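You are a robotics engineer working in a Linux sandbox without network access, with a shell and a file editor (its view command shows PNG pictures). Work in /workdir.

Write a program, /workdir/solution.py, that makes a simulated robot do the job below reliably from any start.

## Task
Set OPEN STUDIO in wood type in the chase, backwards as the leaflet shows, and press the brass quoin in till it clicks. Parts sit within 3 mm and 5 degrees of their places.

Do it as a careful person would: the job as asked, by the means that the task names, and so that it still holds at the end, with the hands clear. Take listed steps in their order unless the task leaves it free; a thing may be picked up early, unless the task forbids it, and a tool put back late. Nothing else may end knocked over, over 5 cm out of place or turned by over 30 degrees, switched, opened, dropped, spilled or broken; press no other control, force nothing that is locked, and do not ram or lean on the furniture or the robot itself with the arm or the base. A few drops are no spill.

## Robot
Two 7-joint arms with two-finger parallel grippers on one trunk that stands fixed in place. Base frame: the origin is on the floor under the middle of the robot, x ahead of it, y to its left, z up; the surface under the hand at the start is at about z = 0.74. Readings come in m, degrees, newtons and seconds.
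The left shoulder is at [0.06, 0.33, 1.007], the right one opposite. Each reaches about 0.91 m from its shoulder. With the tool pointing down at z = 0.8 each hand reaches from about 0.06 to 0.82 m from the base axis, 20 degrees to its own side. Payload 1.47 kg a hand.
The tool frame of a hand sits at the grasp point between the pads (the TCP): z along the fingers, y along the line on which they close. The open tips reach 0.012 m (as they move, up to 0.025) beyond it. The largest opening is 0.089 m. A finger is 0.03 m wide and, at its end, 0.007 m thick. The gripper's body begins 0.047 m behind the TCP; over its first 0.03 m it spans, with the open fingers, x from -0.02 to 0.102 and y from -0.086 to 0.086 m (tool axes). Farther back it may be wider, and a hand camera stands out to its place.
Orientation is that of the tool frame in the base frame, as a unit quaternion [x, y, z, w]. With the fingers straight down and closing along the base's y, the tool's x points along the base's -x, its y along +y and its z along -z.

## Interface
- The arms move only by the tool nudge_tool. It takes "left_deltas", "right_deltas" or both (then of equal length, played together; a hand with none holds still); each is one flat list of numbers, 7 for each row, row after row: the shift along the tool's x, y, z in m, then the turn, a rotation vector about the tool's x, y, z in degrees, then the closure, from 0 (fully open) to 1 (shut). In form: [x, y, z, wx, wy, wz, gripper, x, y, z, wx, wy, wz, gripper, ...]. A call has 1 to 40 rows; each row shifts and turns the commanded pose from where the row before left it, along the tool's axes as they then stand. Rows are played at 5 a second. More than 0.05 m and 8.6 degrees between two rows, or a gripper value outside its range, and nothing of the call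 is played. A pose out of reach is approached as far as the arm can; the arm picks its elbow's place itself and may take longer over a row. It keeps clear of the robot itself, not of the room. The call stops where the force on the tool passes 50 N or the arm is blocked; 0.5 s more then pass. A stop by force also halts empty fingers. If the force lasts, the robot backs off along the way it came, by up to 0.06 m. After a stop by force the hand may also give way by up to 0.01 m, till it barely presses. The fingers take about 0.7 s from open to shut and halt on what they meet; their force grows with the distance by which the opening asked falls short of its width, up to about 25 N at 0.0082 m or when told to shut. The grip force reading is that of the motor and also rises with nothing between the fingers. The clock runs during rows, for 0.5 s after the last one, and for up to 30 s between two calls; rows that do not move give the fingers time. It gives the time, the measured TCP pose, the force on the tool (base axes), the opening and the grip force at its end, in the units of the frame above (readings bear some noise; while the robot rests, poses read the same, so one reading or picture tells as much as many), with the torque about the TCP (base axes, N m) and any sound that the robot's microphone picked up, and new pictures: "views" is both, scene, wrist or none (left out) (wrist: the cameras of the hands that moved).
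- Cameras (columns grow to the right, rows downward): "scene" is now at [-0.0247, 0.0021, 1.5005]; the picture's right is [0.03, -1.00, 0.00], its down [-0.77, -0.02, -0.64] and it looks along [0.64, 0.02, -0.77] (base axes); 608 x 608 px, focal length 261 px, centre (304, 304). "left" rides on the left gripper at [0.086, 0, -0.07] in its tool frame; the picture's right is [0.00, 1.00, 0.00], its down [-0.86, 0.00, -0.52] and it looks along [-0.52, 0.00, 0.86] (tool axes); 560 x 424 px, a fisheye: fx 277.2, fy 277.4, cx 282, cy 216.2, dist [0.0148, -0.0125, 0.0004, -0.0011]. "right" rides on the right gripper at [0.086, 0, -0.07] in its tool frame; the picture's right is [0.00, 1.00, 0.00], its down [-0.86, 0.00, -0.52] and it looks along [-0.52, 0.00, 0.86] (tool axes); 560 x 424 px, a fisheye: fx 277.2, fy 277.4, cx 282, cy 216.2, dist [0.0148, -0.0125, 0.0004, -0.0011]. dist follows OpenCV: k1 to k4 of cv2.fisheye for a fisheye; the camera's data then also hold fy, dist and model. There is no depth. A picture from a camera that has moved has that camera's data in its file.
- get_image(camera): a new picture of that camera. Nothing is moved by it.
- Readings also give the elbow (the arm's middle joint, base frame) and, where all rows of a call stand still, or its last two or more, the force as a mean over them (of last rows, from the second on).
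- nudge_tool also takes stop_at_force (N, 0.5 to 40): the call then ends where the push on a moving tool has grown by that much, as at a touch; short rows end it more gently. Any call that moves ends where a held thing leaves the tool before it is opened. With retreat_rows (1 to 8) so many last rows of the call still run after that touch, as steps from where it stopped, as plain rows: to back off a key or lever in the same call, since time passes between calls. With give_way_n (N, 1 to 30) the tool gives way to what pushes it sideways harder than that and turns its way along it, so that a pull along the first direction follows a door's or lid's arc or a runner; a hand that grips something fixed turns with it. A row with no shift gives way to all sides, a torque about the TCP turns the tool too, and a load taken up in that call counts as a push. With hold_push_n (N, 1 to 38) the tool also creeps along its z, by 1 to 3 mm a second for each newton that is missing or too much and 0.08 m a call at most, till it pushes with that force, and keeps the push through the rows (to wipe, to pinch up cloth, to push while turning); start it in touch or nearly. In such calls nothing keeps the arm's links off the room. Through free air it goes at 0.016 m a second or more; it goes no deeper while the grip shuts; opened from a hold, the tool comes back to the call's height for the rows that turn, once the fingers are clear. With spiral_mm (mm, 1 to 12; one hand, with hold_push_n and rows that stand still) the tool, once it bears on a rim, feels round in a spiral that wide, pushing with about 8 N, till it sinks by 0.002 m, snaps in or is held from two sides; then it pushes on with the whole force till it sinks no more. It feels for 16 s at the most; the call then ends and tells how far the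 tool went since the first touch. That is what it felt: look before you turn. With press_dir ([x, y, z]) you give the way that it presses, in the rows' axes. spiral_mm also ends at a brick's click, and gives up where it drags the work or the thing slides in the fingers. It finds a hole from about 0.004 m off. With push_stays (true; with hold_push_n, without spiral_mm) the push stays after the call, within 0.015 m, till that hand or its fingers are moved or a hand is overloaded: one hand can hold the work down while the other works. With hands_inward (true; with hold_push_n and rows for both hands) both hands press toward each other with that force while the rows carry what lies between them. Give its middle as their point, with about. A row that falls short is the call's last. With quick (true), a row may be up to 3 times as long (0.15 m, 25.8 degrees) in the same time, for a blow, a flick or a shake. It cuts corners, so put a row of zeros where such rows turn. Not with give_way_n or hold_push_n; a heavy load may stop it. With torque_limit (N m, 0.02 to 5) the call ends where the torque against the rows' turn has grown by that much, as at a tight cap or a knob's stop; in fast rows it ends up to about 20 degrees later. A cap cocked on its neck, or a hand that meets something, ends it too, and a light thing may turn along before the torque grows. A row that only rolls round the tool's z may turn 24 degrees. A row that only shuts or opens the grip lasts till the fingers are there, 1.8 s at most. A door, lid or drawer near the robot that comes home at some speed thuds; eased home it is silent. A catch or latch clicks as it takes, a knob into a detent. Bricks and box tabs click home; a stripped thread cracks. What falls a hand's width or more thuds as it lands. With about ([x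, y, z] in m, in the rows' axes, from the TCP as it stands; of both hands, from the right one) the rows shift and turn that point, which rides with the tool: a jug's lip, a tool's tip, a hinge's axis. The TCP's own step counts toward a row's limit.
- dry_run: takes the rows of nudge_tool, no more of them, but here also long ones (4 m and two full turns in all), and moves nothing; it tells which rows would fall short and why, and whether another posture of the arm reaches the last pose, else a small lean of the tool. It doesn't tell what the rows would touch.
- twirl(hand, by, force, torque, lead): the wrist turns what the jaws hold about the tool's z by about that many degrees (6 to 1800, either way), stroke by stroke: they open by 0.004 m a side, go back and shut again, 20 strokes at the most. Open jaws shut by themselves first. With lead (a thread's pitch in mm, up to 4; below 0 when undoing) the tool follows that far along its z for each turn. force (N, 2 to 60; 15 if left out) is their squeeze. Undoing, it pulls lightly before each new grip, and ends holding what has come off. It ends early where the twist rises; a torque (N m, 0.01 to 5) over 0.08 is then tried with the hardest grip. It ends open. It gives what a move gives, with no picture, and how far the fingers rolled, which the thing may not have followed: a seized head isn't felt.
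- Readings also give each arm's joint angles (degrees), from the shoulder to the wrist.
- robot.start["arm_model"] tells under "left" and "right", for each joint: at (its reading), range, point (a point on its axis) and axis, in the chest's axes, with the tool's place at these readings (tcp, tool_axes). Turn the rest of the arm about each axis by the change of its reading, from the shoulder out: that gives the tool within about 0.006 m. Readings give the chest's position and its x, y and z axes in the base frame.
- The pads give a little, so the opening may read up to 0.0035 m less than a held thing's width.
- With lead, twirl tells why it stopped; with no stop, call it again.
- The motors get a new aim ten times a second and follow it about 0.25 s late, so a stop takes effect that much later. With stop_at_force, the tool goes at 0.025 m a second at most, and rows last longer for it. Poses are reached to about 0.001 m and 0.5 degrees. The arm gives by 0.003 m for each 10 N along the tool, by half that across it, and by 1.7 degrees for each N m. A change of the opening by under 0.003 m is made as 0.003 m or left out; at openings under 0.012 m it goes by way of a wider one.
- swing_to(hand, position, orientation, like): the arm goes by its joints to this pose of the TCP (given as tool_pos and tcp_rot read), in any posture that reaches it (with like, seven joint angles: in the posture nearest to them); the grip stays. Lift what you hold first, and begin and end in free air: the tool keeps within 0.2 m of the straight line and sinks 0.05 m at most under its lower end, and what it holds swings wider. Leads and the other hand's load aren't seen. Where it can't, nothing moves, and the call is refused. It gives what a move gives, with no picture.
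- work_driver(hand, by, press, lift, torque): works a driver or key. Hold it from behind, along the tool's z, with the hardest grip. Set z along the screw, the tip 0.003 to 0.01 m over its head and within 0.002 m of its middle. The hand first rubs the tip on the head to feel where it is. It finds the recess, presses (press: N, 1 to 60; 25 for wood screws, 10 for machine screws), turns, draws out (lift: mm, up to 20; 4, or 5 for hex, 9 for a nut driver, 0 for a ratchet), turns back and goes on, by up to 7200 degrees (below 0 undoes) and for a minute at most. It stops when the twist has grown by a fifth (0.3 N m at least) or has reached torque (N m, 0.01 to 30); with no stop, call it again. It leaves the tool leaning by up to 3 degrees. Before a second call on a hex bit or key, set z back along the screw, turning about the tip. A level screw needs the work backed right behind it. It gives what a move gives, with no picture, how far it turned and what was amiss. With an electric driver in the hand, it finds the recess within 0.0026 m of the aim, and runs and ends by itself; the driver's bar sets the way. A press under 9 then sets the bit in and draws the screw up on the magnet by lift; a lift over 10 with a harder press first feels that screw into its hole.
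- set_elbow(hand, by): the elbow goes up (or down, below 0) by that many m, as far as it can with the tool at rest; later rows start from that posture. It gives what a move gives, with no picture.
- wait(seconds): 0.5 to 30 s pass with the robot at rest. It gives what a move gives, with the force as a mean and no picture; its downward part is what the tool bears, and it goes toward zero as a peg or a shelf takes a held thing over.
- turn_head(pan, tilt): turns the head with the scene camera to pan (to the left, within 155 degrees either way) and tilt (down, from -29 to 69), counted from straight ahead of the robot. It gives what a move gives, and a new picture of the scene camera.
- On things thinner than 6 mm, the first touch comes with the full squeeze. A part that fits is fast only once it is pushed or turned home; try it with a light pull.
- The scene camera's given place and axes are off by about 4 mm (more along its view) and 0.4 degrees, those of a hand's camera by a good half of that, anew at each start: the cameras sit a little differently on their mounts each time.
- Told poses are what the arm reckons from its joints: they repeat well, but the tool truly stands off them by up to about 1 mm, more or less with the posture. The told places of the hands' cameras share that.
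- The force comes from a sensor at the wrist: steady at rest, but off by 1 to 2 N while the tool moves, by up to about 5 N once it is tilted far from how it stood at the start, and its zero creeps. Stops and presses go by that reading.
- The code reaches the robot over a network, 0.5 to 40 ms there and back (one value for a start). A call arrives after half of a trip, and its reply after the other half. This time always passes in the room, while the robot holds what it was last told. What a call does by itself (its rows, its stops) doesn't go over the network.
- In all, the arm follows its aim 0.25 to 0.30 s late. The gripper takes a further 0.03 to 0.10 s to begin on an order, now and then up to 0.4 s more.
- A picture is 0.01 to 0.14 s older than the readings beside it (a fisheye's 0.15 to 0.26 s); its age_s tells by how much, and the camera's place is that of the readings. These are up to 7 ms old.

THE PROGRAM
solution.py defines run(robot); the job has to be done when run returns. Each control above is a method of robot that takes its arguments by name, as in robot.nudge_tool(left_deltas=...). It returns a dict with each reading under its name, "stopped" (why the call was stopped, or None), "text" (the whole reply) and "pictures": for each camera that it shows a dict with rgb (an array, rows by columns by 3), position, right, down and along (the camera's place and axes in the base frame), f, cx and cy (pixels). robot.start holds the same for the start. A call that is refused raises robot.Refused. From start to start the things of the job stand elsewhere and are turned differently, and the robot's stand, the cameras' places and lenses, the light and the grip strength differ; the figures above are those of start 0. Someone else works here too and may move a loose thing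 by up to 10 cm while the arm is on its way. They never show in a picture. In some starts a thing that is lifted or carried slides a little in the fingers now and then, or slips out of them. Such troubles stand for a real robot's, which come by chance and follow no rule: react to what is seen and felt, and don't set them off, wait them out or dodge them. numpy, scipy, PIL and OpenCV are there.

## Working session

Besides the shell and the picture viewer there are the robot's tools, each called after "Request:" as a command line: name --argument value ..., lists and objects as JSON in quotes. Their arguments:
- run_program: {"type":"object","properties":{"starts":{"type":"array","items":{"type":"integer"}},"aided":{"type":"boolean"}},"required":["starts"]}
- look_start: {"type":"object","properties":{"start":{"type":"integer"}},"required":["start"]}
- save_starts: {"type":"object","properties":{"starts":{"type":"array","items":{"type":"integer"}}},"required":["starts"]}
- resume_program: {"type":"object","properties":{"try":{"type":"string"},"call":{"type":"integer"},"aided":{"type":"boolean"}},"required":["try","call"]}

Start 0 reads:
time: 0.0
left_tool_pos: [0.3902, 0.2491, 1.0954]
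left_tcp_rot: [-0.001, 1.0, 0.0, 0.001]
left_contact_force: [0.0, 0.0, 0.0]
left_ft_torque: [0.0, 0.0, 0.0]
left_finger_gap: 0.0888
left_gripper_force: 0.0
left_joint angles: [83.4, -45.3, -44.2, 119.1, -30.0, 95.9, -134.3]
left_elbow: [0.0751, 0.5149, 1.2402]
right_tool_pos: [0.3809, -0.0915, 1.0867]
right_tcp_rot: [0.0, 1.0, 0.0, 0.0]
right_contact_force: [0.0, 0.0, 0.0]
right_ft_torque: [0.0, 0.0, 0.0]
right_finger_gap: 0.0888
right_gripper_force: 0.2
right_joint angles: [46.0, -15.4, -8.0, 113.1, -2.1, 82.1, -141.3]
right_elbow: [0.0461, -0.355, 1.3031]
chest position: [-0.0001, -0.0001, 1.007]
chest axes: [[1.0, 0.0, 0.0], [0.0, 1.0, 0.0], [0.0, 0.0, 1.0]]
head pan, tilt: [1.6, 50.5]
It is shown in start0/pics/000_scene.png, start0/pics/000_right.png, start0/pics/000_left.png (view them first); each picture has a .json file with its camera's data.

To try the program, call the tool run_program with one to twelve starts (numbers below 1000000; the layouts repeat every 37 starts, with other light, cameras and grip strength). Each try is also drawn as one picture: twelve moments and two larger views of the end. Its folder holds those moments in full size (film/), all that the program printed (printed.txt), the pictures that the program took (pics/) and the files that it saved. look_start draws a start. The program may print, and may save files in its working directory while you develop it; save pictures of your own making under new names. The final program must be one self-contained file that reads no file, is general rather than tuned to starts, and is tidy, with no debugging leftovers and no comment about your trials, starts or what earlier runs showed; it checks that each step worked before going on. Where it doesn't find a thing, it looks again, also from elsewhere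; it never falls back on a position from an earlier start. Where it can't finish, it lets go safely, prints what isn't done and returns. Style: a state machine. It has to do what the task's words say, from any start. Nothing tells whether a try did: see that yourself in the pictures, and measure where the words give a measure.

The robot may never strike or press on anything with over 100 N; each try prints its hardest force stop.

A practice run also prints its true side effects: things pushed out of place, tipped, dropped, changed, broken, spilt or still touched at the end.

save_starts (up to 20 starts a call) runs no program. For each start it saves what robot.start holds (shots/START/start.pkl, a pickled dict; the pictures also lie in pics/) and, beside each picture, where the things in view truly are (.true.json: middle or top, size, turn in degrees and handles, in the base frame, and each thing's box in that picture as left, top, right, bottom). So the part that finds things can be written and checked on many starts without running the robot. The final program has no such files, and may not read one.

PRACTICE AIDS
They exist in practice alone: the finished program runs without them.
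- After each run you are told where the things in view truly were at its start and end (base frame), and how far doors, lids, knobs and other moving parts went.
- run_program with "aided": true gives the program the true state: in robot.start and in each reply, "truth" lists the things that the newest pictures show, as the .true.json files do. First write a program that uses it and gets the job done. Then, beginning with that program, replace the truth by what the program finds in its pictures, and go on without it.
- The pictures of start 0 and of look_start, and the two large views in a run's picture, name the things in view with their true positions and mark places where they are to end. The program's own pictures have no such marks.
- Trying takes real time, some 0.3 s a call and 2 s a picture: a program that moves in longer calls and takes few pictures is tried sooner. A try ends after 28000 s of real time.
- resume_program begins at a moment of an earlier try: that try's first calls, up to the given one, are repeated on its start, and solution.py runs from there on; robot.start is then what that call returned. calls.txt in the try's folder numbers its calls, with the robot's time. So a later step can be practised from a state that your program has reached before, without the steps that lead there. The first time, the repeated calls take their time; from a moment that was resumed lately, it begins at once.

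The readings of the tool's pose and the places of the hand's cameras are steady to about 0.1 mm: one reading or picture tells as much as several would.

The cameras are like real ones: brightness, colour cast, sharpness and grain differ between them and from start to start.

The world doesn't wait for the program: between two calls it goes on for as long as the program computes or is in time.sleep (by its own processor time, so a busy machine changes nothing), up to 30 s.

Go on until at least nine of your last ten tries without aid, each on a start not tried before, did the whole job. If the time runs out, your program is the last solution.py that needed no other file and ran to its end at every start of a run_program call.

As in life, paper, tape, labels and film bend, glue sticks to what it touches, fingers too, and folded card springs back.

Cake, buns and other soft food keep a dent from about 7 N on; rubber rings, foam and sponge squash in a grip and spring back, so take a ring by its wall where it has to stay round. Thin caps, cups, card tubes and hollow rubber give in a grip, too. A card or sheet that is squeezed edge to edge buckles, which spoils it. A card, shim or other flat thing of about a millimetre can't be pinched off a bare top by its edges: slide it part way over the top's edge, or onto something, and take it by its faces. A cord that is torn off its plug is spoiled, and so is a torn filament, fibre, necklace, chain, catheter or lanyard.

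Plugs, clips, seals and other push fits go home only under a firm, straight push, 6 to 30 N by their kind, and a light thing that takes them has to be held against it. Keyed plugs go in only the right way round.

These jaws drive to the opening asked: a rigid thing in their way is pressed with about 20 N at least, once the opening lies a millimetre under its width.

```bash
cd /workdir; ls -laR . | head -50; cat start0/pics/*.json; nproc; free -g; python3 -c "import cv2, scipy, numpy; print(cv2.__version__, scipy.__version__, numpy.__version__)"
```

```text
.:
total 16
drwxr-xr-x  4 agent agent 4096 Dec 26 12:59 .
drwxr-xr-x 22 root  root  4096 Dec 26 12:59 ..
drwxr-xr-x  2 agent agent 4096 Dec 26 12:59 pics
drwxr-xr-x  3 agent agent 4096 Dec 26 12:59 start0

./pics:
total 8
drwxr-xr-x 2 agent agent 4096 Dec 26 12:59 .
drwxr-xr-x 4 agent agent 4096 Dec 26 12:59 ..

./start0:
total 12
drwxr-xr-x 3 agent agent 4096 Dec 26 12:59 .
drwxr-xr-x 4 agent agent 4096 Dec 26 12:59 ..
drwxr-xr-x 2 agent agent 4096 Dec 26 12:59 pics

./start0/pics:
total 1160
drwxr-xr-x 2 agent agent   4096 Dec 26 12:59 .
drwxr-xr-x 3 agent agent   4096 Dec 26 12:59 ..
-rw-r--r-- 1 agent agent    269 Jan  1  1970 000_left.json
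-rw-r--r-- 1 agent agent 333187 Jan  1  1970 000_left.png
-rw-r--r-- 1 agent agent    274 Jan  1  1970 000_right.json
-rw-r--r-- 1 agent agent 327280 Jan  1  1970 000_right.png
-rw-r--r-- 1 agent agent    196 Jan  1  1970 000_scene.json
-rw-r--r-- 1 agent agent 501104 Jan  1  1970 000_scene.png
{"position": [0.3043, 0.249, 1.1656], "right": [-0.0017, 1.0, 0.0011], "down": [0.854, 0.0008, 0.5202], "along": [0.5202, 0.0019, -0.854], "f": 277.2, "cx": 282.0, "cy": 216.2, "fy": 277.4, "dist": [0.0148, -0.0125, 0.0004, -0.0011], "model": "fisheye", "age_s": 0.236}{"position": [0.2943, -0.0922, 1.1578], "right": [-0.0001, 1.0, 0.0008], "down": [0.8547, -0.0003, 0.5191], "along": [0.5191, 0.0007, -0.8547], "f": 277.2, "cx": 282.0, "cy": 216.2, "fy": 277.4, "dist": [0.0148, -0.0125, 0.0004, -0.0011], "model": "fisheye", "age_s": 0.226}{"position": [-0.0247, 0.0021, 1.5005], "right": [0.028, -0.9996, 0.0], "down": [-0.7717, -0.0216, -0.6357], "along": [0.6354, 0.0178, -0.772], "f": 260.8, "cx": 304.0, "cy": 304.0, "age_s": 0.05}2
               total        used        free      shared  buff/cache   available
Mem:               3           0           3           0           0           3
Swap:              0           0           0
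4.12.0 1.16.1 2.3.5
```

View /workdir/start0/pics/000_scene.png

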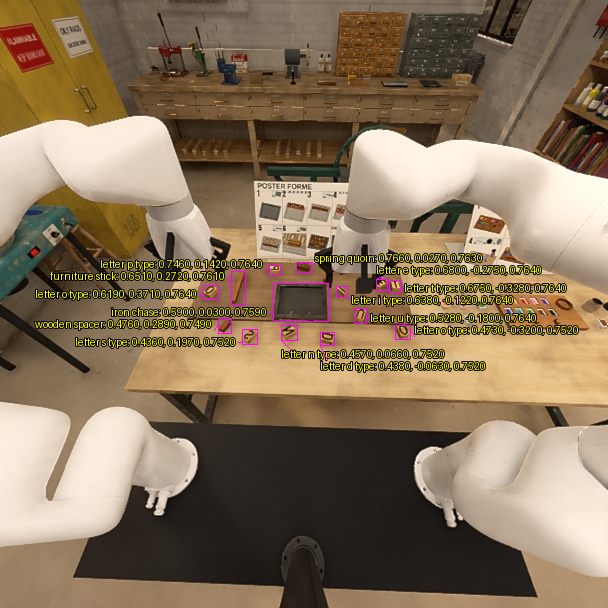

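View /workdir/start0/pics/000_right.png

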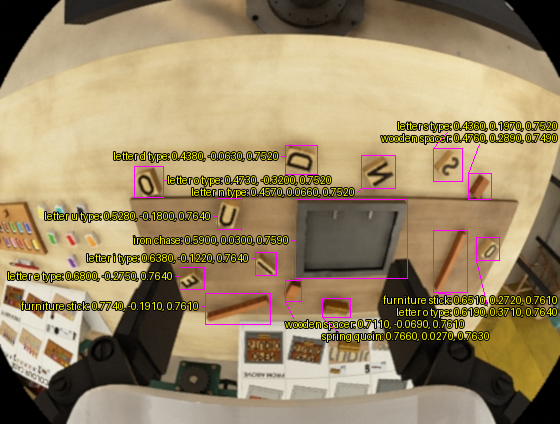

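View /workdir/start0/pics/000_left.png

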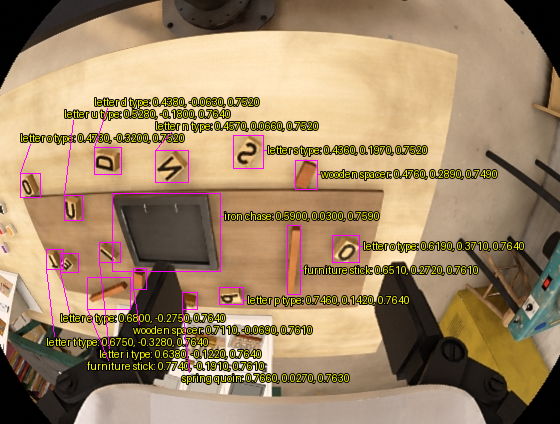

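Request:
save_starts --starts '[0,1,2,3,4,5,6,7,8,9,10,11,12,13,14,15,16,17,18,19]'

```text
shots/0: start.pkl, pics/000_scene.true.json, pics/000_right.true.json, pics/000_left.true.json
shots/1: start.pkl, pics/000_scene.true.json, pics/000_right.true.json, pics/000_left.true.json
shots/2: start.pkl, pics/000_scene.true.json, pics/000_right.true.json, pics/000_left.true.json
shots/3: start.pkl, pics/000_scene.true.json, pics/000_right.true.json, pics/000_left.true.json
shots/4: start.pkl, pics/000_scene.true.json, pics/000_right.true.json, pics/000_left.true.json
shots/5: start.pkl, pics/000_scene.true.json, pics/000_right.true.json, pics/000_left.true.json
shots/6: start.pkl, pics/000_scene.true.json, pics/000_right.true.json, pics/000_left.true.json
shots/7: start.pkl, pics/000_scene.true.json, pics/000_right.true.json, pics/000_left.true.json
shots/8: start.pkl, pics/000_scene.true.json, pics/000_right.true.json, pics/000_left.true.json
shots/9: start.pkl, pics/000_scene.true.json, pics/000_right.true.json, pics/000_left.true.json
shots/10: start.pkl, pics/000_scene.true.json, pics/000_right.true.json, pics/000_left.true.json
shots/11: start.pkl, pics/000_scene.true.json, pics/000_right.true.json, pics/000_left.true.json
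shots/12: start.pkl, pics/000_scene.true.json, pics/000_right.true.json, pics/000_left.true.json
shots/13: start.pkl, pics/000_scene.true.json, pics/000_right.true.json, pics/000_left.true.json
shots/14: start.pkl, pics/000_scene.true.json, pics/000_right.true.json, pics/000_left.true.json
shots/15: start.pkl, pics/000_scene.true.json, pics/000_right.true.json, pics/000_left.true.json
shots/16: start.pkl, pics/000_scene.true.json, pics/000_right.true.json, pics/000_left.true.json
shots/17: start.pkl, pics/000_scene.true.json, pics/000_right.true.json, pics/000_left.true.json
shots/18: start.pkl, pics/000_scene.true.json, pics/000_right.true.json, pics/000_left.true.json
shots/19: start.pkl, pics/000_scene.true.json, pics/000_right.true.json, pics/000_left.true.json
```

Request:
look_start --start 1

```text
time: 0.0
left_tool_pos: [0.3902, 0.2488, 1.0815]
left_tcp_rot: [0.0, 1.0, 0.0, 0.001]
left_contact_force: [0.0, 0.0, 0.0]
left_ft_torque: [0.0, 0.0, 0.0]
left_finger_gap: 0.0888
left_gripper_force: 0.1
left_joint angles: [63.2, -35.3, -35.3, 122.8, -19.6, 87.4, -145.9]
left_elbow: [0.0269, 0.4641, 1.2709]
right_tool_pos: [0.378, -0.1023, 1.0925]
right_tcp_rot: [0.001, 1.0, 0.0, 0.001]
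right_contact_force: [0.0, 0.0, 0.0]
right_ft_torque: [0.0, 0.0, 0.0]
right_finger_gap: 0.0888
right_gripper_force: 0.0
right_joint angles: [51.4, -17.3, -13.1, 113.5, -4.0, 83.3, -140.6]
right_elbow: [0.0449, -0.367, 1.302]
chest position: [0.0, 0.0, 1.0071]
chest axes: [[1.0, 0.0, 0.0], [0.0, 1.0, 0.0], [0.0, 0.0, 1.0]]
head pan, tilt: [6.5, 47.0]
pictures: runs/002_start1/pics/000_scene.png, runs/002_start1/pics/000_right.png, runs/002_start1/pics/000_left.png
```

```bash
cd /workdir; ls shots/0 shots/0/pics runs runs/*; python3 -c "
import json
d=json.load(open('shots/0/pics/000_scene.true.json'))
print(json.dumps(d)[:6000])
import pickle
s=pickle.load(open('shots/0/start.pkl','rb'))
for k,v in s.items():
    if k=='pictures':
        for c,p in v.items(): print(c,{a:(b if a!='rgb' else b.shape) for a,b in p.items()})
    else: print(k,':',v)
"
```

```text
runs:
002_start1

runs/002_start1:
pics

shots/0:
pics
start.pkl

shots/0/pics:
000_left.json
000_left.png
000_left.true.json
000_right.json
000_right.png
000_right.true.json
000_scene.json
000_scene.png
000_scene.true.json
{"time_s": 0.0, "things": [{"name": "wooden spacer", "centre": [0.476, 0.289, 0.749], "size": [0.02, 0.042, 0.018], "yaw": 68.0, "tilt": 0, "foot_top_z": [0.74, 0.758], "box": [218, 319, 231, 333]}, {"name": "letter o type", "centre": [0.473, -0.32, 0.752], "size": [0.031, 0.042, 0.023], "yaw": -79.0, "tilt": 0, "foot_top_z": [0.74, 0.763], "box": [395, 325, 410, 339]}, {"name": "letter p type", "centre": [0.746, 0.142, 0.764], "size": [0.028, 0.042, 0.023], "yaw": -171.0, "tilt": 0, "foot_top_z": [0.752, 0.775], "box": [269, 265, 280, 275]}, {"name": "letter e type", "centre": [0.68, -0.275, 0.764], "size": [0.025, 0.042, 0.023], "yaw": 33.0, "tilt": 0, "foot_top_z": [0.752, 0.775], "box": [376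, 279, 387, 290]}, {"name": "letter n type", "centre": [0.457, 0.066, 0.752], "size": [0.032, 0.042, 0.023], "yaw": 35.0, "tilt": 0, "foot_top_z": [0.74, 0.763], "box": [281, 325, 297, 340]}, {"name": "wooden spacer", "centre": [0.711, -0.069, 0.761], "size": [0.02, 0.042, 0.018], "yaw": -111.0, "tilt": 0, "foot_top_z": [0.752, 0.77]}, {"name": "furniture stick", "centre": [0.651, 0.272, 0.761], "size": [0.157, 0.014, 0.018], "yaw": 177.0, "tilt": 0, "foot_top_z": [0.752, 0.77], "box": [231, 271, 245, 304]}, {"name": "letter s type", "centre": [0.436, 0.197, 0.752], "size": [0.026, 0.042, 0.023], "yaw": -126.0, "tilt": 0, "foot_top_z": [0.74, 0.763], "box": [242, 329, 257, 344]}, {"name": "letter t type", "centre": [0.675, -0.328, 0.764], "size": [0.027, 0.042, 0.023], "yaw": -88.0, "tilt": 0, "foot_top_z": [0.752, 0.775], "box": [389, 280, 400, 292]}, {"name": "letter u type", "centre": [0.528, -0.18, 0.764], "size": [0.029, 0.042, 0.023], "yaw": 70.0, "tilt": 0, "foot_top_z": [0.752, 0.775], "box": [354, 308, 366, 323]}, {"name": "letter d type", "centre": [0.438, -0.063, 0.752], "size": [0.03, 0.042, 0.023], "yaw": -15.0, "tilt": 0, "foot_top_z": [0.74, 0.763], "box": [320, 332, 334, 345]}, {"name": "letter i type", "centre": [0.638, -0.122, 0.764], "size": [0.014, 0.042, 0.023], "yaw": 130.0, "tilt": 0, "foot_top_z": [0.752, 0.775], "box": [336, 286, 347, 297]}, {"name": "letter o type", "centre": [0.619, 0.371, 0.764], "size": [0.031, 0.042, 0.023], "yaw": 63.0, "tilt": 0, "foot_top_z": [0.752, 0.775], "box": [203, 285, 218, 299]}, {"name": "furniture stick", "centre": [0.774, -0.191, 0.761], "size": [0.157, 0.014, 0.018], "yaw": 116.0, "tilt": 0, "foot_top_z": [0.752, 0.77]}, {"name": "spring quoin", "centre": [0.766, 0.027, 0.763], "size": [0.056, 0.02, 0.022], "yaw":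 -107.0, "tilt": 0, "foot_top_z": [0.752, 0.774], "box": [296, 262, 311, 272]}, {"name": "iron chase", "centre": [0.59, 0.03, 0.759], "size": [0.191, 0.166, 0.014], "yaw": -90.0, "tilt": 0, "foot_top_z": [0.752, 0.766], "box": [273, 283, 328, 321]}]}
stopped : None
text : time: 0.0
left_tool_pos: [0.3902, 0.2491, 1.0954]
left_tcp_rot: [-0.001, 1.0, 0.0, 0.001]
left_contact_force: [0.0, 0.0, 0.0]
left_ft_torque: [0.0, 0.0, 0.0]
left_finger_gap: 0.0888
left_gripper_force: 0.0
left_joint angles: [83.4, -45.3, -44.2, 119.1, -30.0, 95.9, -134.3]
left_elbow: [0.0751, 0.5149, 1.2402]
right_tool_pos: [0.3809, -0.0915, 1.0867]
right_tcp_rot: [0.0, 1.0, 0.0, 0.0]
right_contact_force: [0.0, 0.0, 0.0]
right_ft_torque: [0.0, 0.0, 0.0]
right_finger_gap: 0.0888
right_gripper_force: 0.2
right_joint angles: [46.0, -15.4, -8.0, 113.1, -2.1, 82.1, -141.3]
right_elbow: [0.0461, -0.355, 1.3031]
chest position: [-0.0001, -0.0001, 1.007]
chest axes: [[1.0, 0.0, 0.0], [0.0, 1.0, 0.0], [0.0, 0.0, 1.0]]
head pan, tilt: [1.6, 50.5]
time : 0.0
left_tool_pos : [0.3902, 0.2491, 1.0954]
left_tcp_rot : [-0.001, 1.0, 0.0, 0.001]
left_contact_force : [0.0, 0.0, 0.0]
left_ft_torque : [0.0, 0.0, 0.0]
left_finger_gap : 0.0888
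left_gripper_force : 0.0
left_joint angles : [83.4, -45.3, -44.2, 119.1, -30.0, 95.9, -134.3]
left_elbow : [0.0751, 0.5149, 1.2402]
right_tool_pos : [0.3809, -0.0915, 1.0867]
right_tcp_rot : [0.0, 1.0, 0.0, 0.0]
right_contact_force : [0.0, 0.0, 0.0]
right_ft_torque : [0.0, 0.0, 0.0]
right_finger_gap : 0.0888
right_gripper_force : 0.2
right_joint angles : [46.0, -15.4, -8.0, 113.1, -2.1, 82.1, -141.3]
right_elbow : [0.0461, -0.355, 1.3031]
chest position : [-0.0001, -0.0001, 1.007]
chest axes : [[1.0, 0.0, 0.0], [0.0, 1.0, 0.0], [0.0, 0.0, 1.0]]
head pan, tilt : [1.6, 50.5]
scene {'position': array([-0.0247,  0.0021,  1.5005]), 'right': array([ 0.028 , -0.9996,  0.    ]), 'down': array([-0.7717, -0.0216, -0.6357]), 'along': array([ 0.6354,  0.0178, -0.772 ]), 'f': 260.8, 'cx': 304.0, 'cy': 304.0, 'age_s': 0.05, 'rgb': (608, 608, 3)}
right {'position': array([ 0.2943, -0.0922,  1.1578]), 'right': array([-1.e-04,  1.e+00,  8.e-04]), 'down': array([ 8.547e-01, -3.000e-04,  5.191e-01]), 'along': array([ 5.191e-01,  7.000e-04, -8.547e-01]), 'f': 277.2, 'cx': 282.0, 'cy': 216.2, 'fy': 277.4, 'dist': array([ 0.0148, -0.0125,  0.0004, -0.0011]), 'model': 'fisheye', 'age_s': 0.226, 'rgb': (424, 560, 3)}
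left {'position': array([0.3043, 0.249 , 1.1656]), 'right': array([-0.0017,  1.    ,  0.0011]), 'down': array([8.540e-01, 8.000e-04, 5.202e-01]), 'along': array([ 0.5202,  0.0019, -0.854 ]), 'f': 277.2, 'cx': 282.0, 'cy': 216.2, 'fy': 277.4, 'dist': array([ 0.0148, -0.0125,  0.0004, -0.0011]), 'model': 'fisheye', 'age_s': 0.236, 'rgb': (424, 560, 3)}
arm_model : {'left': {'at': [83.37, -45.3, -44.17, 119.09, -29.97, 95.87, -134.34], 'range': [[-175.0, 175.0], [-116.0, 118.0], [-175.0, 175.0], [-3.0, 181.0], [-175.0, 175.0], [-95.0, 178.0], [-175.0, 175.0]], 'point': [[0.06, 0.33, 0.0], [0.06, 0.33, 0.0], [0.0359, 0.5369, 0.2061], [0.0753, 0.5148, 0.2329], [0.3363, 0.3033, 0.3352], [0.3363, 0.3033, 0.3352], [0.3897, 0.249, 0.2383]], 'axis': [[0.0, 0.0, -1.0], [0.9933, 0.1155, 0.0], [0.0821, -0.706, -0.7034], [0.6558, 0.5697, -0.4953], [-0.6957, 0.7108, -0.1036], [0.7145, 0.6996, 0.0019], [-0.0022, -0.0004, 1.0]], 'slides': [False, False, False, False, False, False, False], 'tcp': [0.3901, 0.2491, 0.0885], 'tool_axes': [[-1.0, -0.001, -0.0022], [-0.001, 1.0, 0.0004], [0.0022, 0.0004, -1.0]]}, 'right': {'at': [46.04, -15.38, -8.0, 113.08, -2.15, 82.12, -141.34], 'range': [[-175.0, 175.0], [-116.0, 118.0], [-175.0, 175.0], [-3.0, 181.0], [-175.0, 175.0], [-95.0, 178.0], [-175.0, 175.0]], 'point': [[0.06, -0.33, 0.0], [0.06, -0.33, 0.0], [0.006, -0.3859, 0.2825], [0.0461, -0.3549, 0.2963], [0.3213, -0.1389, 0.3263], [0.3213, -0.1389, 0.3263], [0.3807, -0.0914, 0.2294]], 'axis': [[0.0, 0.0, 1.0], [-0.7198, 0.6942, 0.0], [-0.1842, -0.191, 0.9642], [-0.6196, 0.784, 0.0369], [0.7741, 0.6182, -0.1363], [-0.6241, 0.7814, -0.0002], [0.0007, 0.0003, -1.0]], 'slides': [False, False, False, False, False, False, False], 'tcp': [0.3808, -0.0914, 0.0796], 'tool_axes': [[-1.0, 0.0009, -0.0007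], [0.0009, 1.0, 0.0003], [0.0007, 0.0003, -1.0]]}}
```

View /workdir/runs/002_start1/pics/000_scene.png

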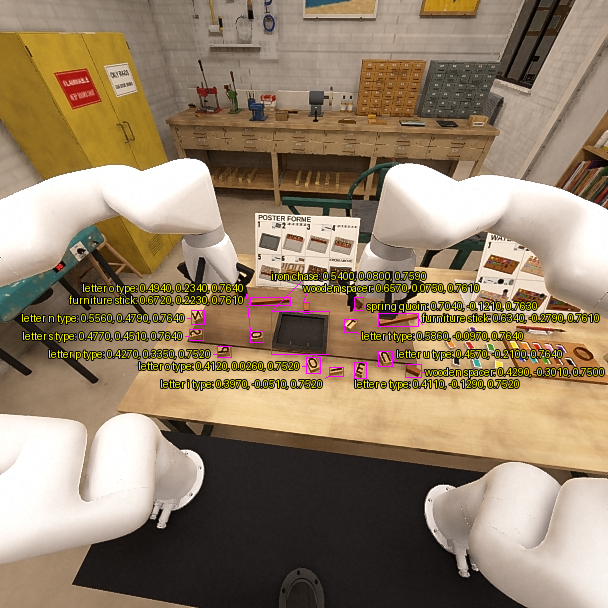

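```bash
cd /workdir; cat > show_truth.py <<'E'
import json,sys,glob
def truth(s):
    T={}
    for c in ['scene','left','right']:
        for t in json.load(open(f'shots/{s}/pics/000_{c}.true.json'))['things']:
            T[(t['name'],tuple(t['centre']))]=t
    return list(T.values())
if __name__=='__main__':
  for s in range(20):
    T=truth(s)
    print('---',s,len(T))
    print('; '.join(f"{t['name'].replace('letter ','').replace(' type','')[:7]} {t['centre'][0]:.2f},{t['centre'][1]:.2f},{t['foot_top_z'][0]:.3f},{t['yaw']:.0f}"+(f" TILT{t['tilt']}" if t['tilt'] else '') for t in sorted(T,key=lambda t:t['name'])))
    if s<3: print([(t['name'],t['size']) for t in sorted(T,key=lambda t:t['name'])])
E
python3 show_truth.py
```

```text
--- 0 16
furnitu 0.65,0.27,0.752,177; furnitu 0.77,-0.19,0.752,116; iron ch 0.59,0.03,0.752,-90; d 0.44,-0.06,0.740,-15; e 0.68,-0.28,0.752,33; i 0.64,-0.12,0.752,130; n 0.46,0.07,0.740,35; o 0.47,-0.32,0.740,-79; o 0.62,0.37,0.752,63; p 0.75,0.14,0.752,-171; s 0.44,0.20,0.740,-126; t 0.68,-0.33,0.752,-88; u 0.53,-0.18,0.752,70; spring  0.77,0.03,0.752,-107; wooden  0.48,0.29,0.740,68; wooden  0.71,-0.07,0.752,-111
[('furniture stick', [0.157, 0.014, 0.018]), ('furniture stick', [0.157, 0.014, 0.018]), ('iron chase', [0.191, 0.166, 0.014]), ('letter d type', [0.03, 0.042, 0.023]), ('letter e type', [0.025, 0.042, 0.023]), ('letter i type', [0.014, 0.042, 0.023]), ('letter n type', [0.032, 0.042, 0.023]), ('letter o type', [0.031, 0.042, 0.023]), ('letter o type', [0.031, 0.042, 0.023]), ('letter p type', [0.028, 0.042, 0.023]), ('letter s type', [0.026, 0.042, 0.023]), ('letter t type', [0.027, 0.042, 0.023]), ('letter u type', [0.029, 0.042, 0.023]), ('spring quoin', [0.056, 0.02, 0.022]), ('wooden spacer', [0.02, 0.042, 0.018]), ('wooden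 spacer', [0.02, 0.042, 0.018])]
--- 1 16
furnitu 0.67,0.22,0.752,-77; furnitu 0.63,-0.28,0.752,111; iron ch 0.54,0.08,0.752,-90; d 0.70,0.35,0.752,-35; e 0.41,-0.13,0.740,72; i 0.40,-0.05,0.740,-163; n 0.56,0.48,0.752,130; o 0.41,0.03,0.740,-60; o 0.49,0.23,0.752,-166; p 0.43,0.34,0.740,-168; s 0.48,0.45,0.752,-157; t 0.59,-0.10,0.752,-125; u 0.46,-0.21,0.752,107; spring  0.70,-0.12,0.752,-139; wooden  0.66,0.07,0.752,95; wooden  0.43,-0.30,0.740,164 TILT90
[('furniture stick', [0.157, 0.014, 0.018]), ('furniture stick', [0.157, 0.014, 0.018]), ('iron chase', [0.191, 0.166, 0.014]), ('letter d type', [0.03, 0.042, 0.023]), ('letter e type', [0.025, 0.042, 0.023]), ('letter i type', [0.014, 0.042, 0.023]), ('letter n type', [0.032, 0.042, 0.023]), ('letter o type', [0.031, 0.042, 0.023]), ('letter o type', [0.031, 0.042, 0.023]), ('letter p type', [0.028, 0.042, 0.023]), ('letter s type', [0.026, 0.042, 0.023]), ('letter t type', [0.027, 0.042, 0.023]), ('letter u type', [0.029, 0.042, 0.023]), ('spring quoin', [0.056, 0.02, 0.022]), ('wooden spacer', [0.02, 0.042, 0.018]), ('wooden spacer', [0.02, 0.042, 0.018])]
--- 2 16
furnitu 0.70,0.10,0.752,171; furnitu 0.64,-0.39,0.752,-89; iron ch 0.54,-0.17,0.752,-90; d 0.39,0.09,0.740,-159; e 0.72,-0.28,0.752,-34; i 0.71,-0.36,0.752,113; n 0.53,0.18,0.752,-11; o 0.64,-0.51,0.752,-18; o 0.51,0.02,0.752,49; p 0.72,0.02,0.752,15; s 0.59,0.00,0.752,-31; t 0.72,-0.45,0.752,-113; u 0.51,-0.56,0.752,117; spring  0.71,-0.19,0.752,-43; wooden  0.67,-0.07,0.752,-179; wooden  0.41,-0.33,0.740,149
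[('furniture stick', [0.157, 0.014, 0.018]), ('furniture stick', [0.157, 0.014, 0.018]), ('iron chase', [0.191, 0.166, 0.014]), ('letter d type', [0.03, 0.042, 0.023]), ('letter e type', [0.025, 0.042, 0.023]), ('letter i type', [0.014, 0.042, 0.023]), ('letter n type', [0.032, 0.042, 0.023]), ('letter o type', [0.031, 0.042, 0.023]), ('letter o type', [0.031, 0.042, 0.023]), ('letter p type', [0.028, 0.042, 0.023]), ('letter s type', [0.026, 0.042, 0.023]), ('letter t type', [0.027, 0.042, 0.023]), ('letter u type', [0.029, 0.042, 0.023]), ('spring quoin', [0.056, 0.02, 0.022]), ('wooden spacer', [0.02, 0.042, 0.018]), ('wooden spacer', [0.02, 0.042, 0.018])]
--- 3 16
furnitu 0.69,0.20,0.752,94; furnitu 0.41,-0.36,0.740,154 TILT6; iron ch 0.54,-0.07,0.752,-90; d 0.42,0.18,0.740,125; e 0.73,-0.18,0.752,-7; i 0.42,-0.23,0.740,112; n 0.41,0.09,0.740,-90; o 0.72,-0.26,0.752,73; o 0.73,-0.03,0.752,151; p 0.55,0.33,0.752,157; s 0.64,0.17,0.752,-100; t 0.69,-0.11,0.752,-91; u 0.52,-0.46,0.752,35; spring  0.64,0.10,0.752,55; wooden  0.52,0.18,0.752,-130; wooden  0.53,-0.38,0.752,32
--- 4 16
furnitu 0.70,0.17,0.752,72; furnitu 0.70,-0.37,0.752,-83; iron ch 0.59,-0.17,0.752,-90; d 0.72,-0.12,0.752,-50; e 0.68,-0.55,0.752,-139; i 0.56,-0.49,0.752,-102; n 0.76,-0.00,0.752,-84; o 0.46,-0.26,0.740,-117; o 0.58,0.16,0.752,167; p 0.77,-0.25,0.752,45; s 0.46,0.04,0.740,37; t 0.47,-0.34,0.740,12; u 0.54,-0.55,0.752,143; spring  0.73,-0.07,0.752,28; wooden  0.52,0.16,0.752,-29; wooden  0.64,-0.32,0.752,-123
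--- 5 16
furnitu 0.78,0.26,0.752,116; furnitu 0.72,-0.40,0.752,73; iron ch 0.69,-0.07,0.752,-90; d 0.57,0.28,0.740,-173; e 0.71,0.09,0.752,-152; i 0.56,-0.41,0.740,-27; n 0.57,0.21,0.740,-141; o 0.64,-0.33,0.752,176; o 0.55,-0.05,0.740,-6; p 0.85,0.12,0.752,134; s 0.58,0.10,0.740,-13; t 0.83,-0.30,0.752,169; u 0.54,-0.17,0.740,12; spring  0.85,-0.03,0.752,98; wooden  0.68,0.27,0.752,-2; wooden  0.74,-0.21,0.752,-101
--- 6 16
furnitu 0.50,0.25,0.752,-16; furnitu 0.49,-0.21,0.752,168; iron ch 0.54,-0.07,0.752,-90; d 0.42,0.18,0.740,35; e 0.49,-0.41,0.752,-59; i 0.39,-0.16,0.740,-6; n 0.54,0.33,0.752,87; o 0.67,-0.39,0.752,56; o 0.68,-0.02,0.752,7; p 0.39,-0.08,0.740,48; s 0.71,0.17,0.752,160; t 0.74,-0.25,0.752,175; u 0.69,-0.18,0.752,97; spring  0.71,-0.11,0.752,152; wooden  0.39,0.07,0.740,-54; wooden  0.42,-0.40,0.740,-92
--- 7 16
furnitu 0.58,0.21,0.752,-46; furnitu 0.68,-0.40,0.752,170; iron ch 0.54,-0.12,0.752,-90; d 0.67,-0.23,0.752,78; e 0.46,-0.43,0.752,6; i 0.49,-0.49,0.752,66; n 0.43,0.25,0.740,-12; o 0.40,-0.46,0.740,-169; o 0.65,0.02,0.752,11; p 0.41,0.05,0.740,-105; s 0.56,0.07,0.752,102; t 0.40,-0.13,0.740,-115; u 0.67,-0.07,0.752,-80; spring  0.56,-0.41,0.752,139; wooden  0.41,0.12,0.740,-155; wooden  0.58,-0.49,0.752,69
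--- 8 16
furnitu 0.72,0.25,0.752,-70; furnitu 0.55,-0.32,0.752,95; iron ch 0.54,-0.02,0.752,-90; d 0.41,0.10,0.740,-75; e 0.61,-0.16,0.752,112; i 0.41,-0.18,0.740,-116; n 0.43,0.25,0.740,-142 TILT17; o 0.40,-0.26,0.740,-51; o 0.53,0.20,0.752,-25; p 0.43,0.33,0.740,-175; s 0.55,0.36,0.752,-82; t 0.69,0.01,0.752,-97; u 0.59,-0.28,0.752,-15; spring  0.70,-0.22,0.752,46; wooden  0.56,0.15,0.752,69; wooden  0.46,-0.36,0.752,177
--- 9 16
furnitu 0.47,0.26,0.752,-155; furnitu 0.64,-0.28,0.752,28; iron ch 0.54,-0.12,0.752,-90; d 0.69,0.15,0.752,-36; e 0.47,-0.32,0.752,-98; i 0.50,-0.51,0.752,97; n 0.42,-0.02,0.740,89; o 0.56,-0.52,0.752,14; o 0.39,0.13,0.740,-49; p 0.70,-0.09,0.752,-48; s 0.45,0.07,0.740,-85 TILT27; t 0.39,-0.35,0.740,26; u 0.70,-0.38,0.752,-19; spring  0.48,-0.38,0.752,-97; wooden  0.63,0.25,0.752,63; wooden  0.72,-0.15,0.752,16
--- 10 16
furnitu 0.62,0.23,0.752,30; furnitu 0.55,-0.38,0.752,-17; iron ch 0.54,-0.02,0.752,-90; d 0.41,0.01,0.740,-12; e 0.70,-0.10,0.752,-55; i 0.49,-0.17,0.752,-47; n 0.42,0.13,0.740,175; o 0.39,-0.18,0.740,-36; o 0.72,0.06,0.752,-93; p 0.48,0.16,0.752,-30; s 0.43,0.30,0.740,128; t 0.69,0.00,0.752,-86; u 0.66,-0.29,0.752,-21; spring  0.40,-0.11,0.740,2; wooden  0.47,0.34,0.752,-101; wooden  0.41,-0.04,0.740,71
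--- 11 16
furnitu 0.71,0.16,0.752,83; furnitu 0.60,-0.42,0.752,-11; iron ch 0.59,-0.17,0.752,-90; d 0.49,0.01,0.740,-17 TILT34; e 0.54,-0.53,0.752,46; i 0.67,-0.52,0.752,166; n 0.45,-0.07,0.740,-171; o 0.79,-0.40,0.752,-106; o 0.73,-0.04,0.752,-176; p 0.77,0.04,0.752,-80; s 0.54,0.18,0.752,-133; t 0.48,-0.39,0.740,104; u 0.47,-0.55,0.740,-55; spring  0.71,-0.32,0.752,-37; wooden  0.62,0.21,0.752,-108; wooden  0.47,-0.34,0.740,97
--- 12 16
furnitu 0.41,0.11,0.740,-28 TILT6; furnitu 0.72,-0.20,0.752,77; iron ch 0.54,-0.17,0.752,-90; d 0.71,0.12,0.752,162; e 0.60,-0.53,0.752,-49; i 0.58,-0.32,0.752,-3; n 0.39,0.02,0.740,-12; o 0.43,-0.29,0.740,-178; o 0.43,0.03,0.740,-11 TILT25; p 0.58,0.22,0.752,92; s 0.48,0.23,0.752,11; t 0.41,-0.09,0.740,118; u 0.73,-0.32,0.752,-41; spring  0.41,-0.37,0.740,-3; wooden  0.55,0.09,0.752,73; wooden  0.64,-0.40,0.752,-117
--- 13 16
furnitu 0.72,-0.04,0.752,-94; furnitu 0.64,-0.24,0.752,-89; iron ch 0.54,-0.02,0.752,-90; d 0.44,0.33,0.740,-64 TILT18; e 0.39,-0.08,0.740,-162; i 0.57,-0.18,0.752,144; n 0.71,0.22,0.752,-39; o 0.56,-0.37,0.752,92; o 0.40,0.04,0.740,100; p 0.62,0.24,0.752,-78; s 0.39,0.18,0.740,82; t 0.52,-0.27,0.752,161; u 0.70,-0.21,0.752,-159; spring  0.56,0.14,0.752,57; wooden  0.66,0.30,0.752,-97; wooden  0.71,-0.32,0.752,-135
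--- 14 16
furnitu 0.64,0.23,0.752,112; furnitu 0.45,-0.46,0.740,-177 TILT8; iron ch 0.54,-0.12,0.752,-90; d 0.73,0.04,0.752,70; e 0.68,-0.33,0.752,-10; i 0.46,-0.29,0.752,-6; n 0.54,0.28,0.752,131; o 0.44,-0.37,0.740,-122 TILT20; o 0.40,-0.07,0.740,177; p 0.56,0.13,0.752,154; s 0.43,0.26,0.740,-16 TILT90; t 0.53,-0.33,0.752,1; u 0.68,-0.04,0.752,20; spring  0.73,-0.23,0.752,-113; wooden  0.66,0.12,0.752,29; wooden  0.62,-0.47,0.752,-178
--- 15 16
furnitu 0.69,0.12,0.752,-168; furnitu 0.57,-0.49,0.752,27; d 0.62,0.05,0.752,-38; e 0.55,-0.37,0.752,153; i 0.44,-0.51,0.740,-121 TILT25; n 0.41,0.10,0.740,-178; o 0.70,-0.27,0.752,-4; o 0.41,0.20,0.740,170; p 0.41,-0.01,0.740,15; s 0.71,0.05,0.752,-2; t 0.73,-0.35,0.752,-167; u 0.44,-0.33,0.740,-68 TILT22; spring  0.42,-0.17,0.740,-132; waterco 0.48,-0.65,0.740,-105; wooden  0.56,0.28,0.752,17; wooden  0.67,-0.19,0.752,-145
--- 16 16
furnitu 0.69,0.30,0.752,113; furnitu 0.65,-0.21,0.752,48; iron ch 0.59,-0.02,0.752,-90; d 0.57,0.27,0.752,80; e 0.75,-0.31,0.752,-173; i 0.75,-0.16,0.752,174; n 0.45,0.23,0.740,-31; o 0.60,-0.41,0.752,65; o 0.71,0.08,0.752,-81; p 0.45,0.28,0.740,86; s 0.74,0.16,0.752,-171; t 0.77,-0.00,0.752,168; u 0.44,-0.28,0.740,-177; spring  0.62,0.15,0.752,-153; wooden  0.60,0.35,0.752,-97; wooden  0.44,-0.06,0.740,70
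--- 17 16
furnitu 0.69,0.11,0.752,-14; furnitu 0.68,-0.35,0.752,76; iron ch 0.59,-0.07,0.752,-90; d 0.56,0.25,0.752,-5; e 0.71,0.00,0.752,-88; i 0.48,-0.31,0.740,-33; n 0.48,0.30,0.740,154 TILT27; o 0.62,-0.46,0.752,12; o 0.63,0.20,0.752,42; p 0.66,0.31,0.752,11; s 0.79,0.04,0.752,51; t 0.55,-0.36,0.752,-162; u 0.71,-0.08,0.752,-76; spring  0.76,0.20,0.752,-73; wooden  0.53,0.10,0.752,136; wooden  0.46,-0.23,0.740,53
--- 18 16
furnitu 0.68,0.16,0.752,76; furnitu 0.73,-0.37,0.752,-5; d 0.57,0.10,0.752,-83; e 0.77,-0.26,0.752,105; i 0.52,-0.46,0.752,85; n 0.58,0.22,0.752,17; o 0.48,-0.30,0.740,17; o 0.61,0.29,0.752,-20; p 0.51,0.29,0.752,-63; s 0.45,0.17,0.740,-75; t 0.78,-0.18,0.752,136; u 0.69,-0.23,0.752,-74; spring  0.73,-0.01,0.752,51; waterco 0.53,-0.60,0.740,-105; wooden  0.79,0.11,0.752,-116; wooden  0.53,-0.42,0.752,105
--- 19 16
furnitu 0.52,0.31,0.752,7; furnitu 0.70,-0.30,0.752,-151; iron ch 0.54,-0.07,0.752,-90; d 0.44,0.07,0.740,-60 TILT21; e 0.74,-0.17,0.752,147; i 0.39,-0.22,0.740,13; n 0.40,-0.03,0.740,70; o 0.39,-0.36,0.740,20; o 0.61,0.10,0.752,-88; p 0.72,-0.02,0.752,-58; s 0.39,0.18,0.740,-32; t 0.70,-0.09,0.752,108; u 0.51,-0.34,0.752,-3; spring  0.40,-0.11,0.740,56; wooden  0.72,0.21,0.752,57; wooden  0.48,-0.27,0.752,-104
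```

```bash
cd /workdir; python3 -c "
from PIL import Image
ims=[Image.open(f'shots/{s}/pics/000_scene.png').crop((130,150,530,420)) for s in range(12)]
W=Image.new('RGB',(1200,1080))
for i,im in enumerate(ims): W.paste(im,((i%3)*400,(i//3)*270))
W.save('/tmp/m.png')
"
```

```text
(no output)
```

View /tmp/m.png

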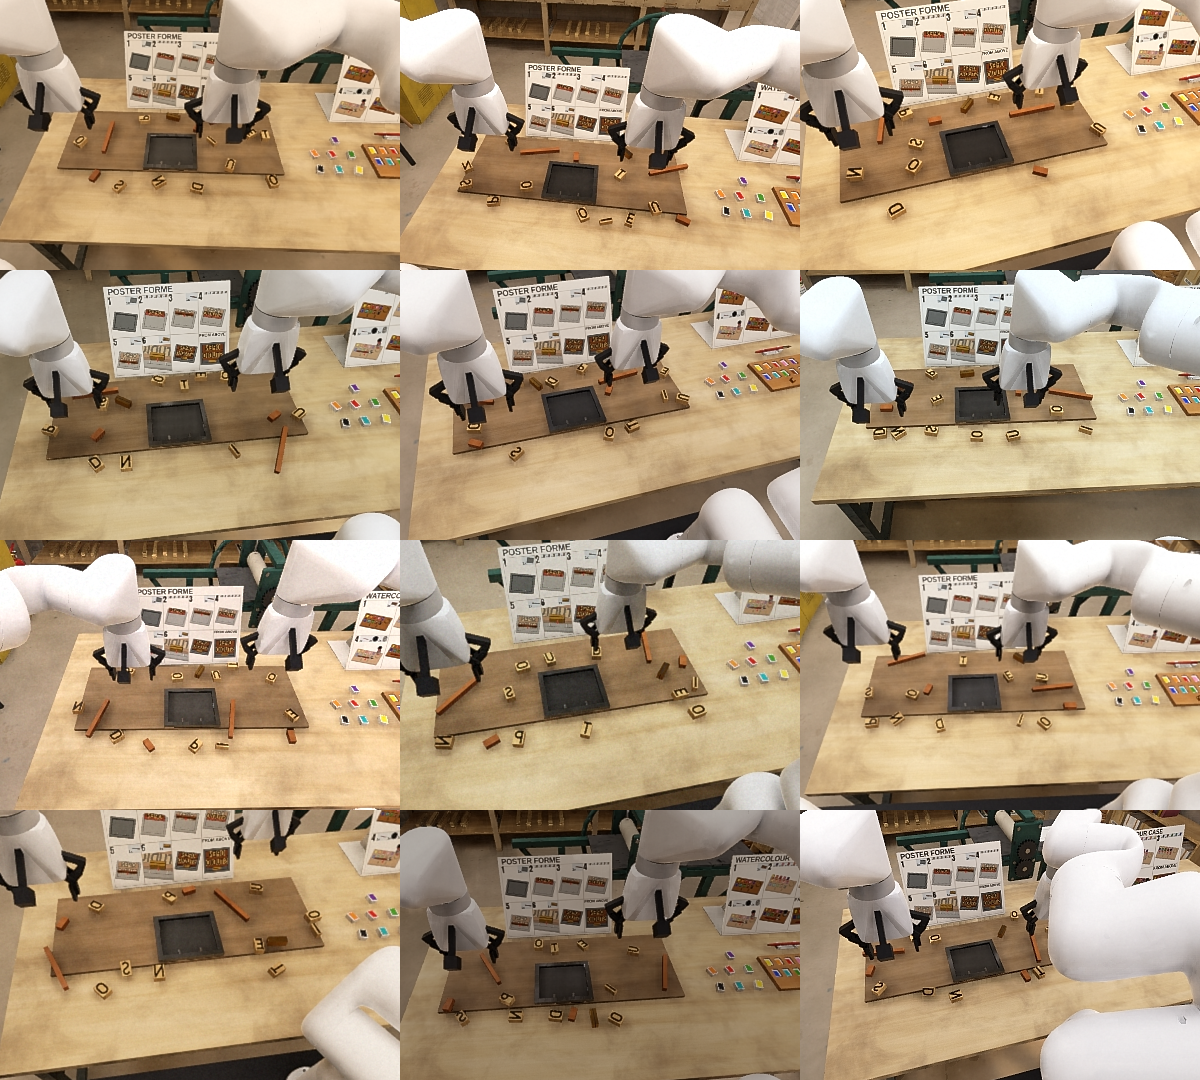

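```bash
cd /workdir; python3 - <<'E'
import pickle,numpy as np
s=pickle.load(open('shots/0/start.pkl','rb'));p=s['pictures']['scene']
def ray(u,v): return p['along']+p['right']*(u-p['cx'])/p['f']+p['down']*(v-p['cy'])/p['f']
for u,v,z in [(258,258,.74),(336,258,.74),(192,262,.752),(188,318,.752),(414,325,.752)]:
    d=ray(u,v);print(p['position']+d*(z-p['position'][2])/d[2])
d=ray(254,181);
for x in (.85,.9,.95): print(p['position']+d*(x-p['position'][0])/d[0])
E
cat > lib0.py <<'E'
import numpy as np, cv2, time, pickle
from scipy.spatial.transform import Rotation as Rot, Slerp
DOWN = Rot.from_quat([0,1,0,0])
def tool_rot(yaw=0,pitch=0,roll=0):
    return Rot.from_euler('z',yaw,degrees=True)*Rot.from_euler('y',-pitch,degrees=True)*Rot.from_euler('x',roll,degrees=True)*DOWN
class Bot:
    def __init__(s,robot):
        s.r=robot; s.last=robot.start; s.cmd={}; s.grip={'left':0,'right':0}
        for h in ('left','right'): s.sync(h)
    def pose(s,h): return np.array(s.last[h+'_tool_pos']),Rot.from_quat(s.last[h+'_tcp_rot'])
    def sync(s,h): s.cmd[h]=s.pose(h)
    def rows(s,h,way,step=0.045,ang=8.0):
        p,R=s.cmd[h]; out=[]; g=s.grip[h]
        for w in way:
            p1,R1=np.array(w[0],float),w[1]
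            if len(w)>2 and w[2] is not None: g=w[2]
            rv=(R.inv()*R1).as_rotvec()
            n=max(1,int(np.ceil(max(np.linalg.norm(p1-p)/step,np.degrees(np.linalg.norm(rv))/ang))))
            dp=(p1-p)/n
            for i in range(n):
                out.append(list(R.inv().apply(dp))+list(np.degrees(rv/n))+[g])
                R=R*Rot.from_rotvec(rv/n)
            p=p1
        return out,(p,R),g
    def go(s,h,way,views='none',step=0.045,ang=8.0,**kw):
        rows,end,g=s.rows(h,way,step,ang)
        while rows:
            part,rows=rows[:40],rows[40:]
            a={h+'_deltas':[float(v) for r in part for v in r]}
            if not rows and views!='none': a['views']=views
            s.last=s.r.nudge_tool(**a,**kw)
            if s.last['stopped']: break
        s.grip[h]=g
        s.cmd[h]=end
        p,R=s.pose(h)
        print(h,'at',p.round(4),'err',((p-end[0])*1000).round(1),'ang',round(np.degrees((R.inv()*end[1]).magnitude()),2),'F',s.last[h+'_contact_force'],'gap',s.last[h+'_finger_gap'],s.last['stopped'],'t',s.last['time'], 'J', s.last[h+'_joint angles'])
        if s.last['stopped']: s.sync(h)
        return s.last
    def look(s,h):
        s.r.wait(seconds=0.5)
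        return s.r.get_image(camera=h)['pictures'][h]
CAM=np.array([0.086,0,-0.07])
E
cat lib0.py > solution.py; cat >> solution.py <<'E'
def run(robot):
    b=Bot(robot)
    b.go('right',[([0.35,-0.35,1.1],tool_rot())])
    R=tool_rot(0,45)
    for cam in [(0.62,0.03,0.98),(0.72,0.15,0.96),(0.72,0.06,0.96),(0.72,-0.03,0.96),(0.72,-0.11,0.96),(0.72,-0.11,0.88),(0.72,-0.03,0.88),(0.72,0.06,0.88),(0.72,0.15,0.88)]:
        r=b.go('left',[(np.array(cam)-R.apply(CAM),R)])
        b.look('left')
    print(r['text'])
    b.go('left',[([0.55,0.1,1.0],R)])
    R=tool_rot(0,-31)
    for cam in [(0.59,0.03,1.05),(0.59,0.03,0.93),(0.766,0.027,0.92)][:2]:
        r=b.go('left',[(np.array(cam)-R.apply(CAM),R)])
        b.look('left')
    R=tool_rot(0,0)
    r=b.go('left',[([0.6,0.027,0.9],R),([0.755,0.027,0.85],R)])
    b.look('left')
    r=b.go('left',[([0.755,0.027,0.81],R)])
    b.look('left')
    r=b.go('left',[([0.755,0.027,0.85],R),([0.56,0.027,0.82],R)])
    b.look('left')
    r=b.go('left',[([0.55,0.027,0.85],R),([0.55,0.027,0.82],tool_rot(-90))])
    b.look('left')
    r=b.go('left',[([0.55,0.027,0.95],tool_rot(-90))])
E
```

```text
[0.85876973 0.23020059 0.74      ]
[ 0.86842096 -0.11434826  0.74      ]
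[0.81101812 0.50572534 0.752     ]
[0.51525102 0.43037603 0.752     ]
[ 0.50728808 -0.36665432  0.752     ]
[0.85       0.19537123 1.08497844]
[0.9        0.20641909 1.06122621]
[0.95       0.21746695 1.03747398]
```

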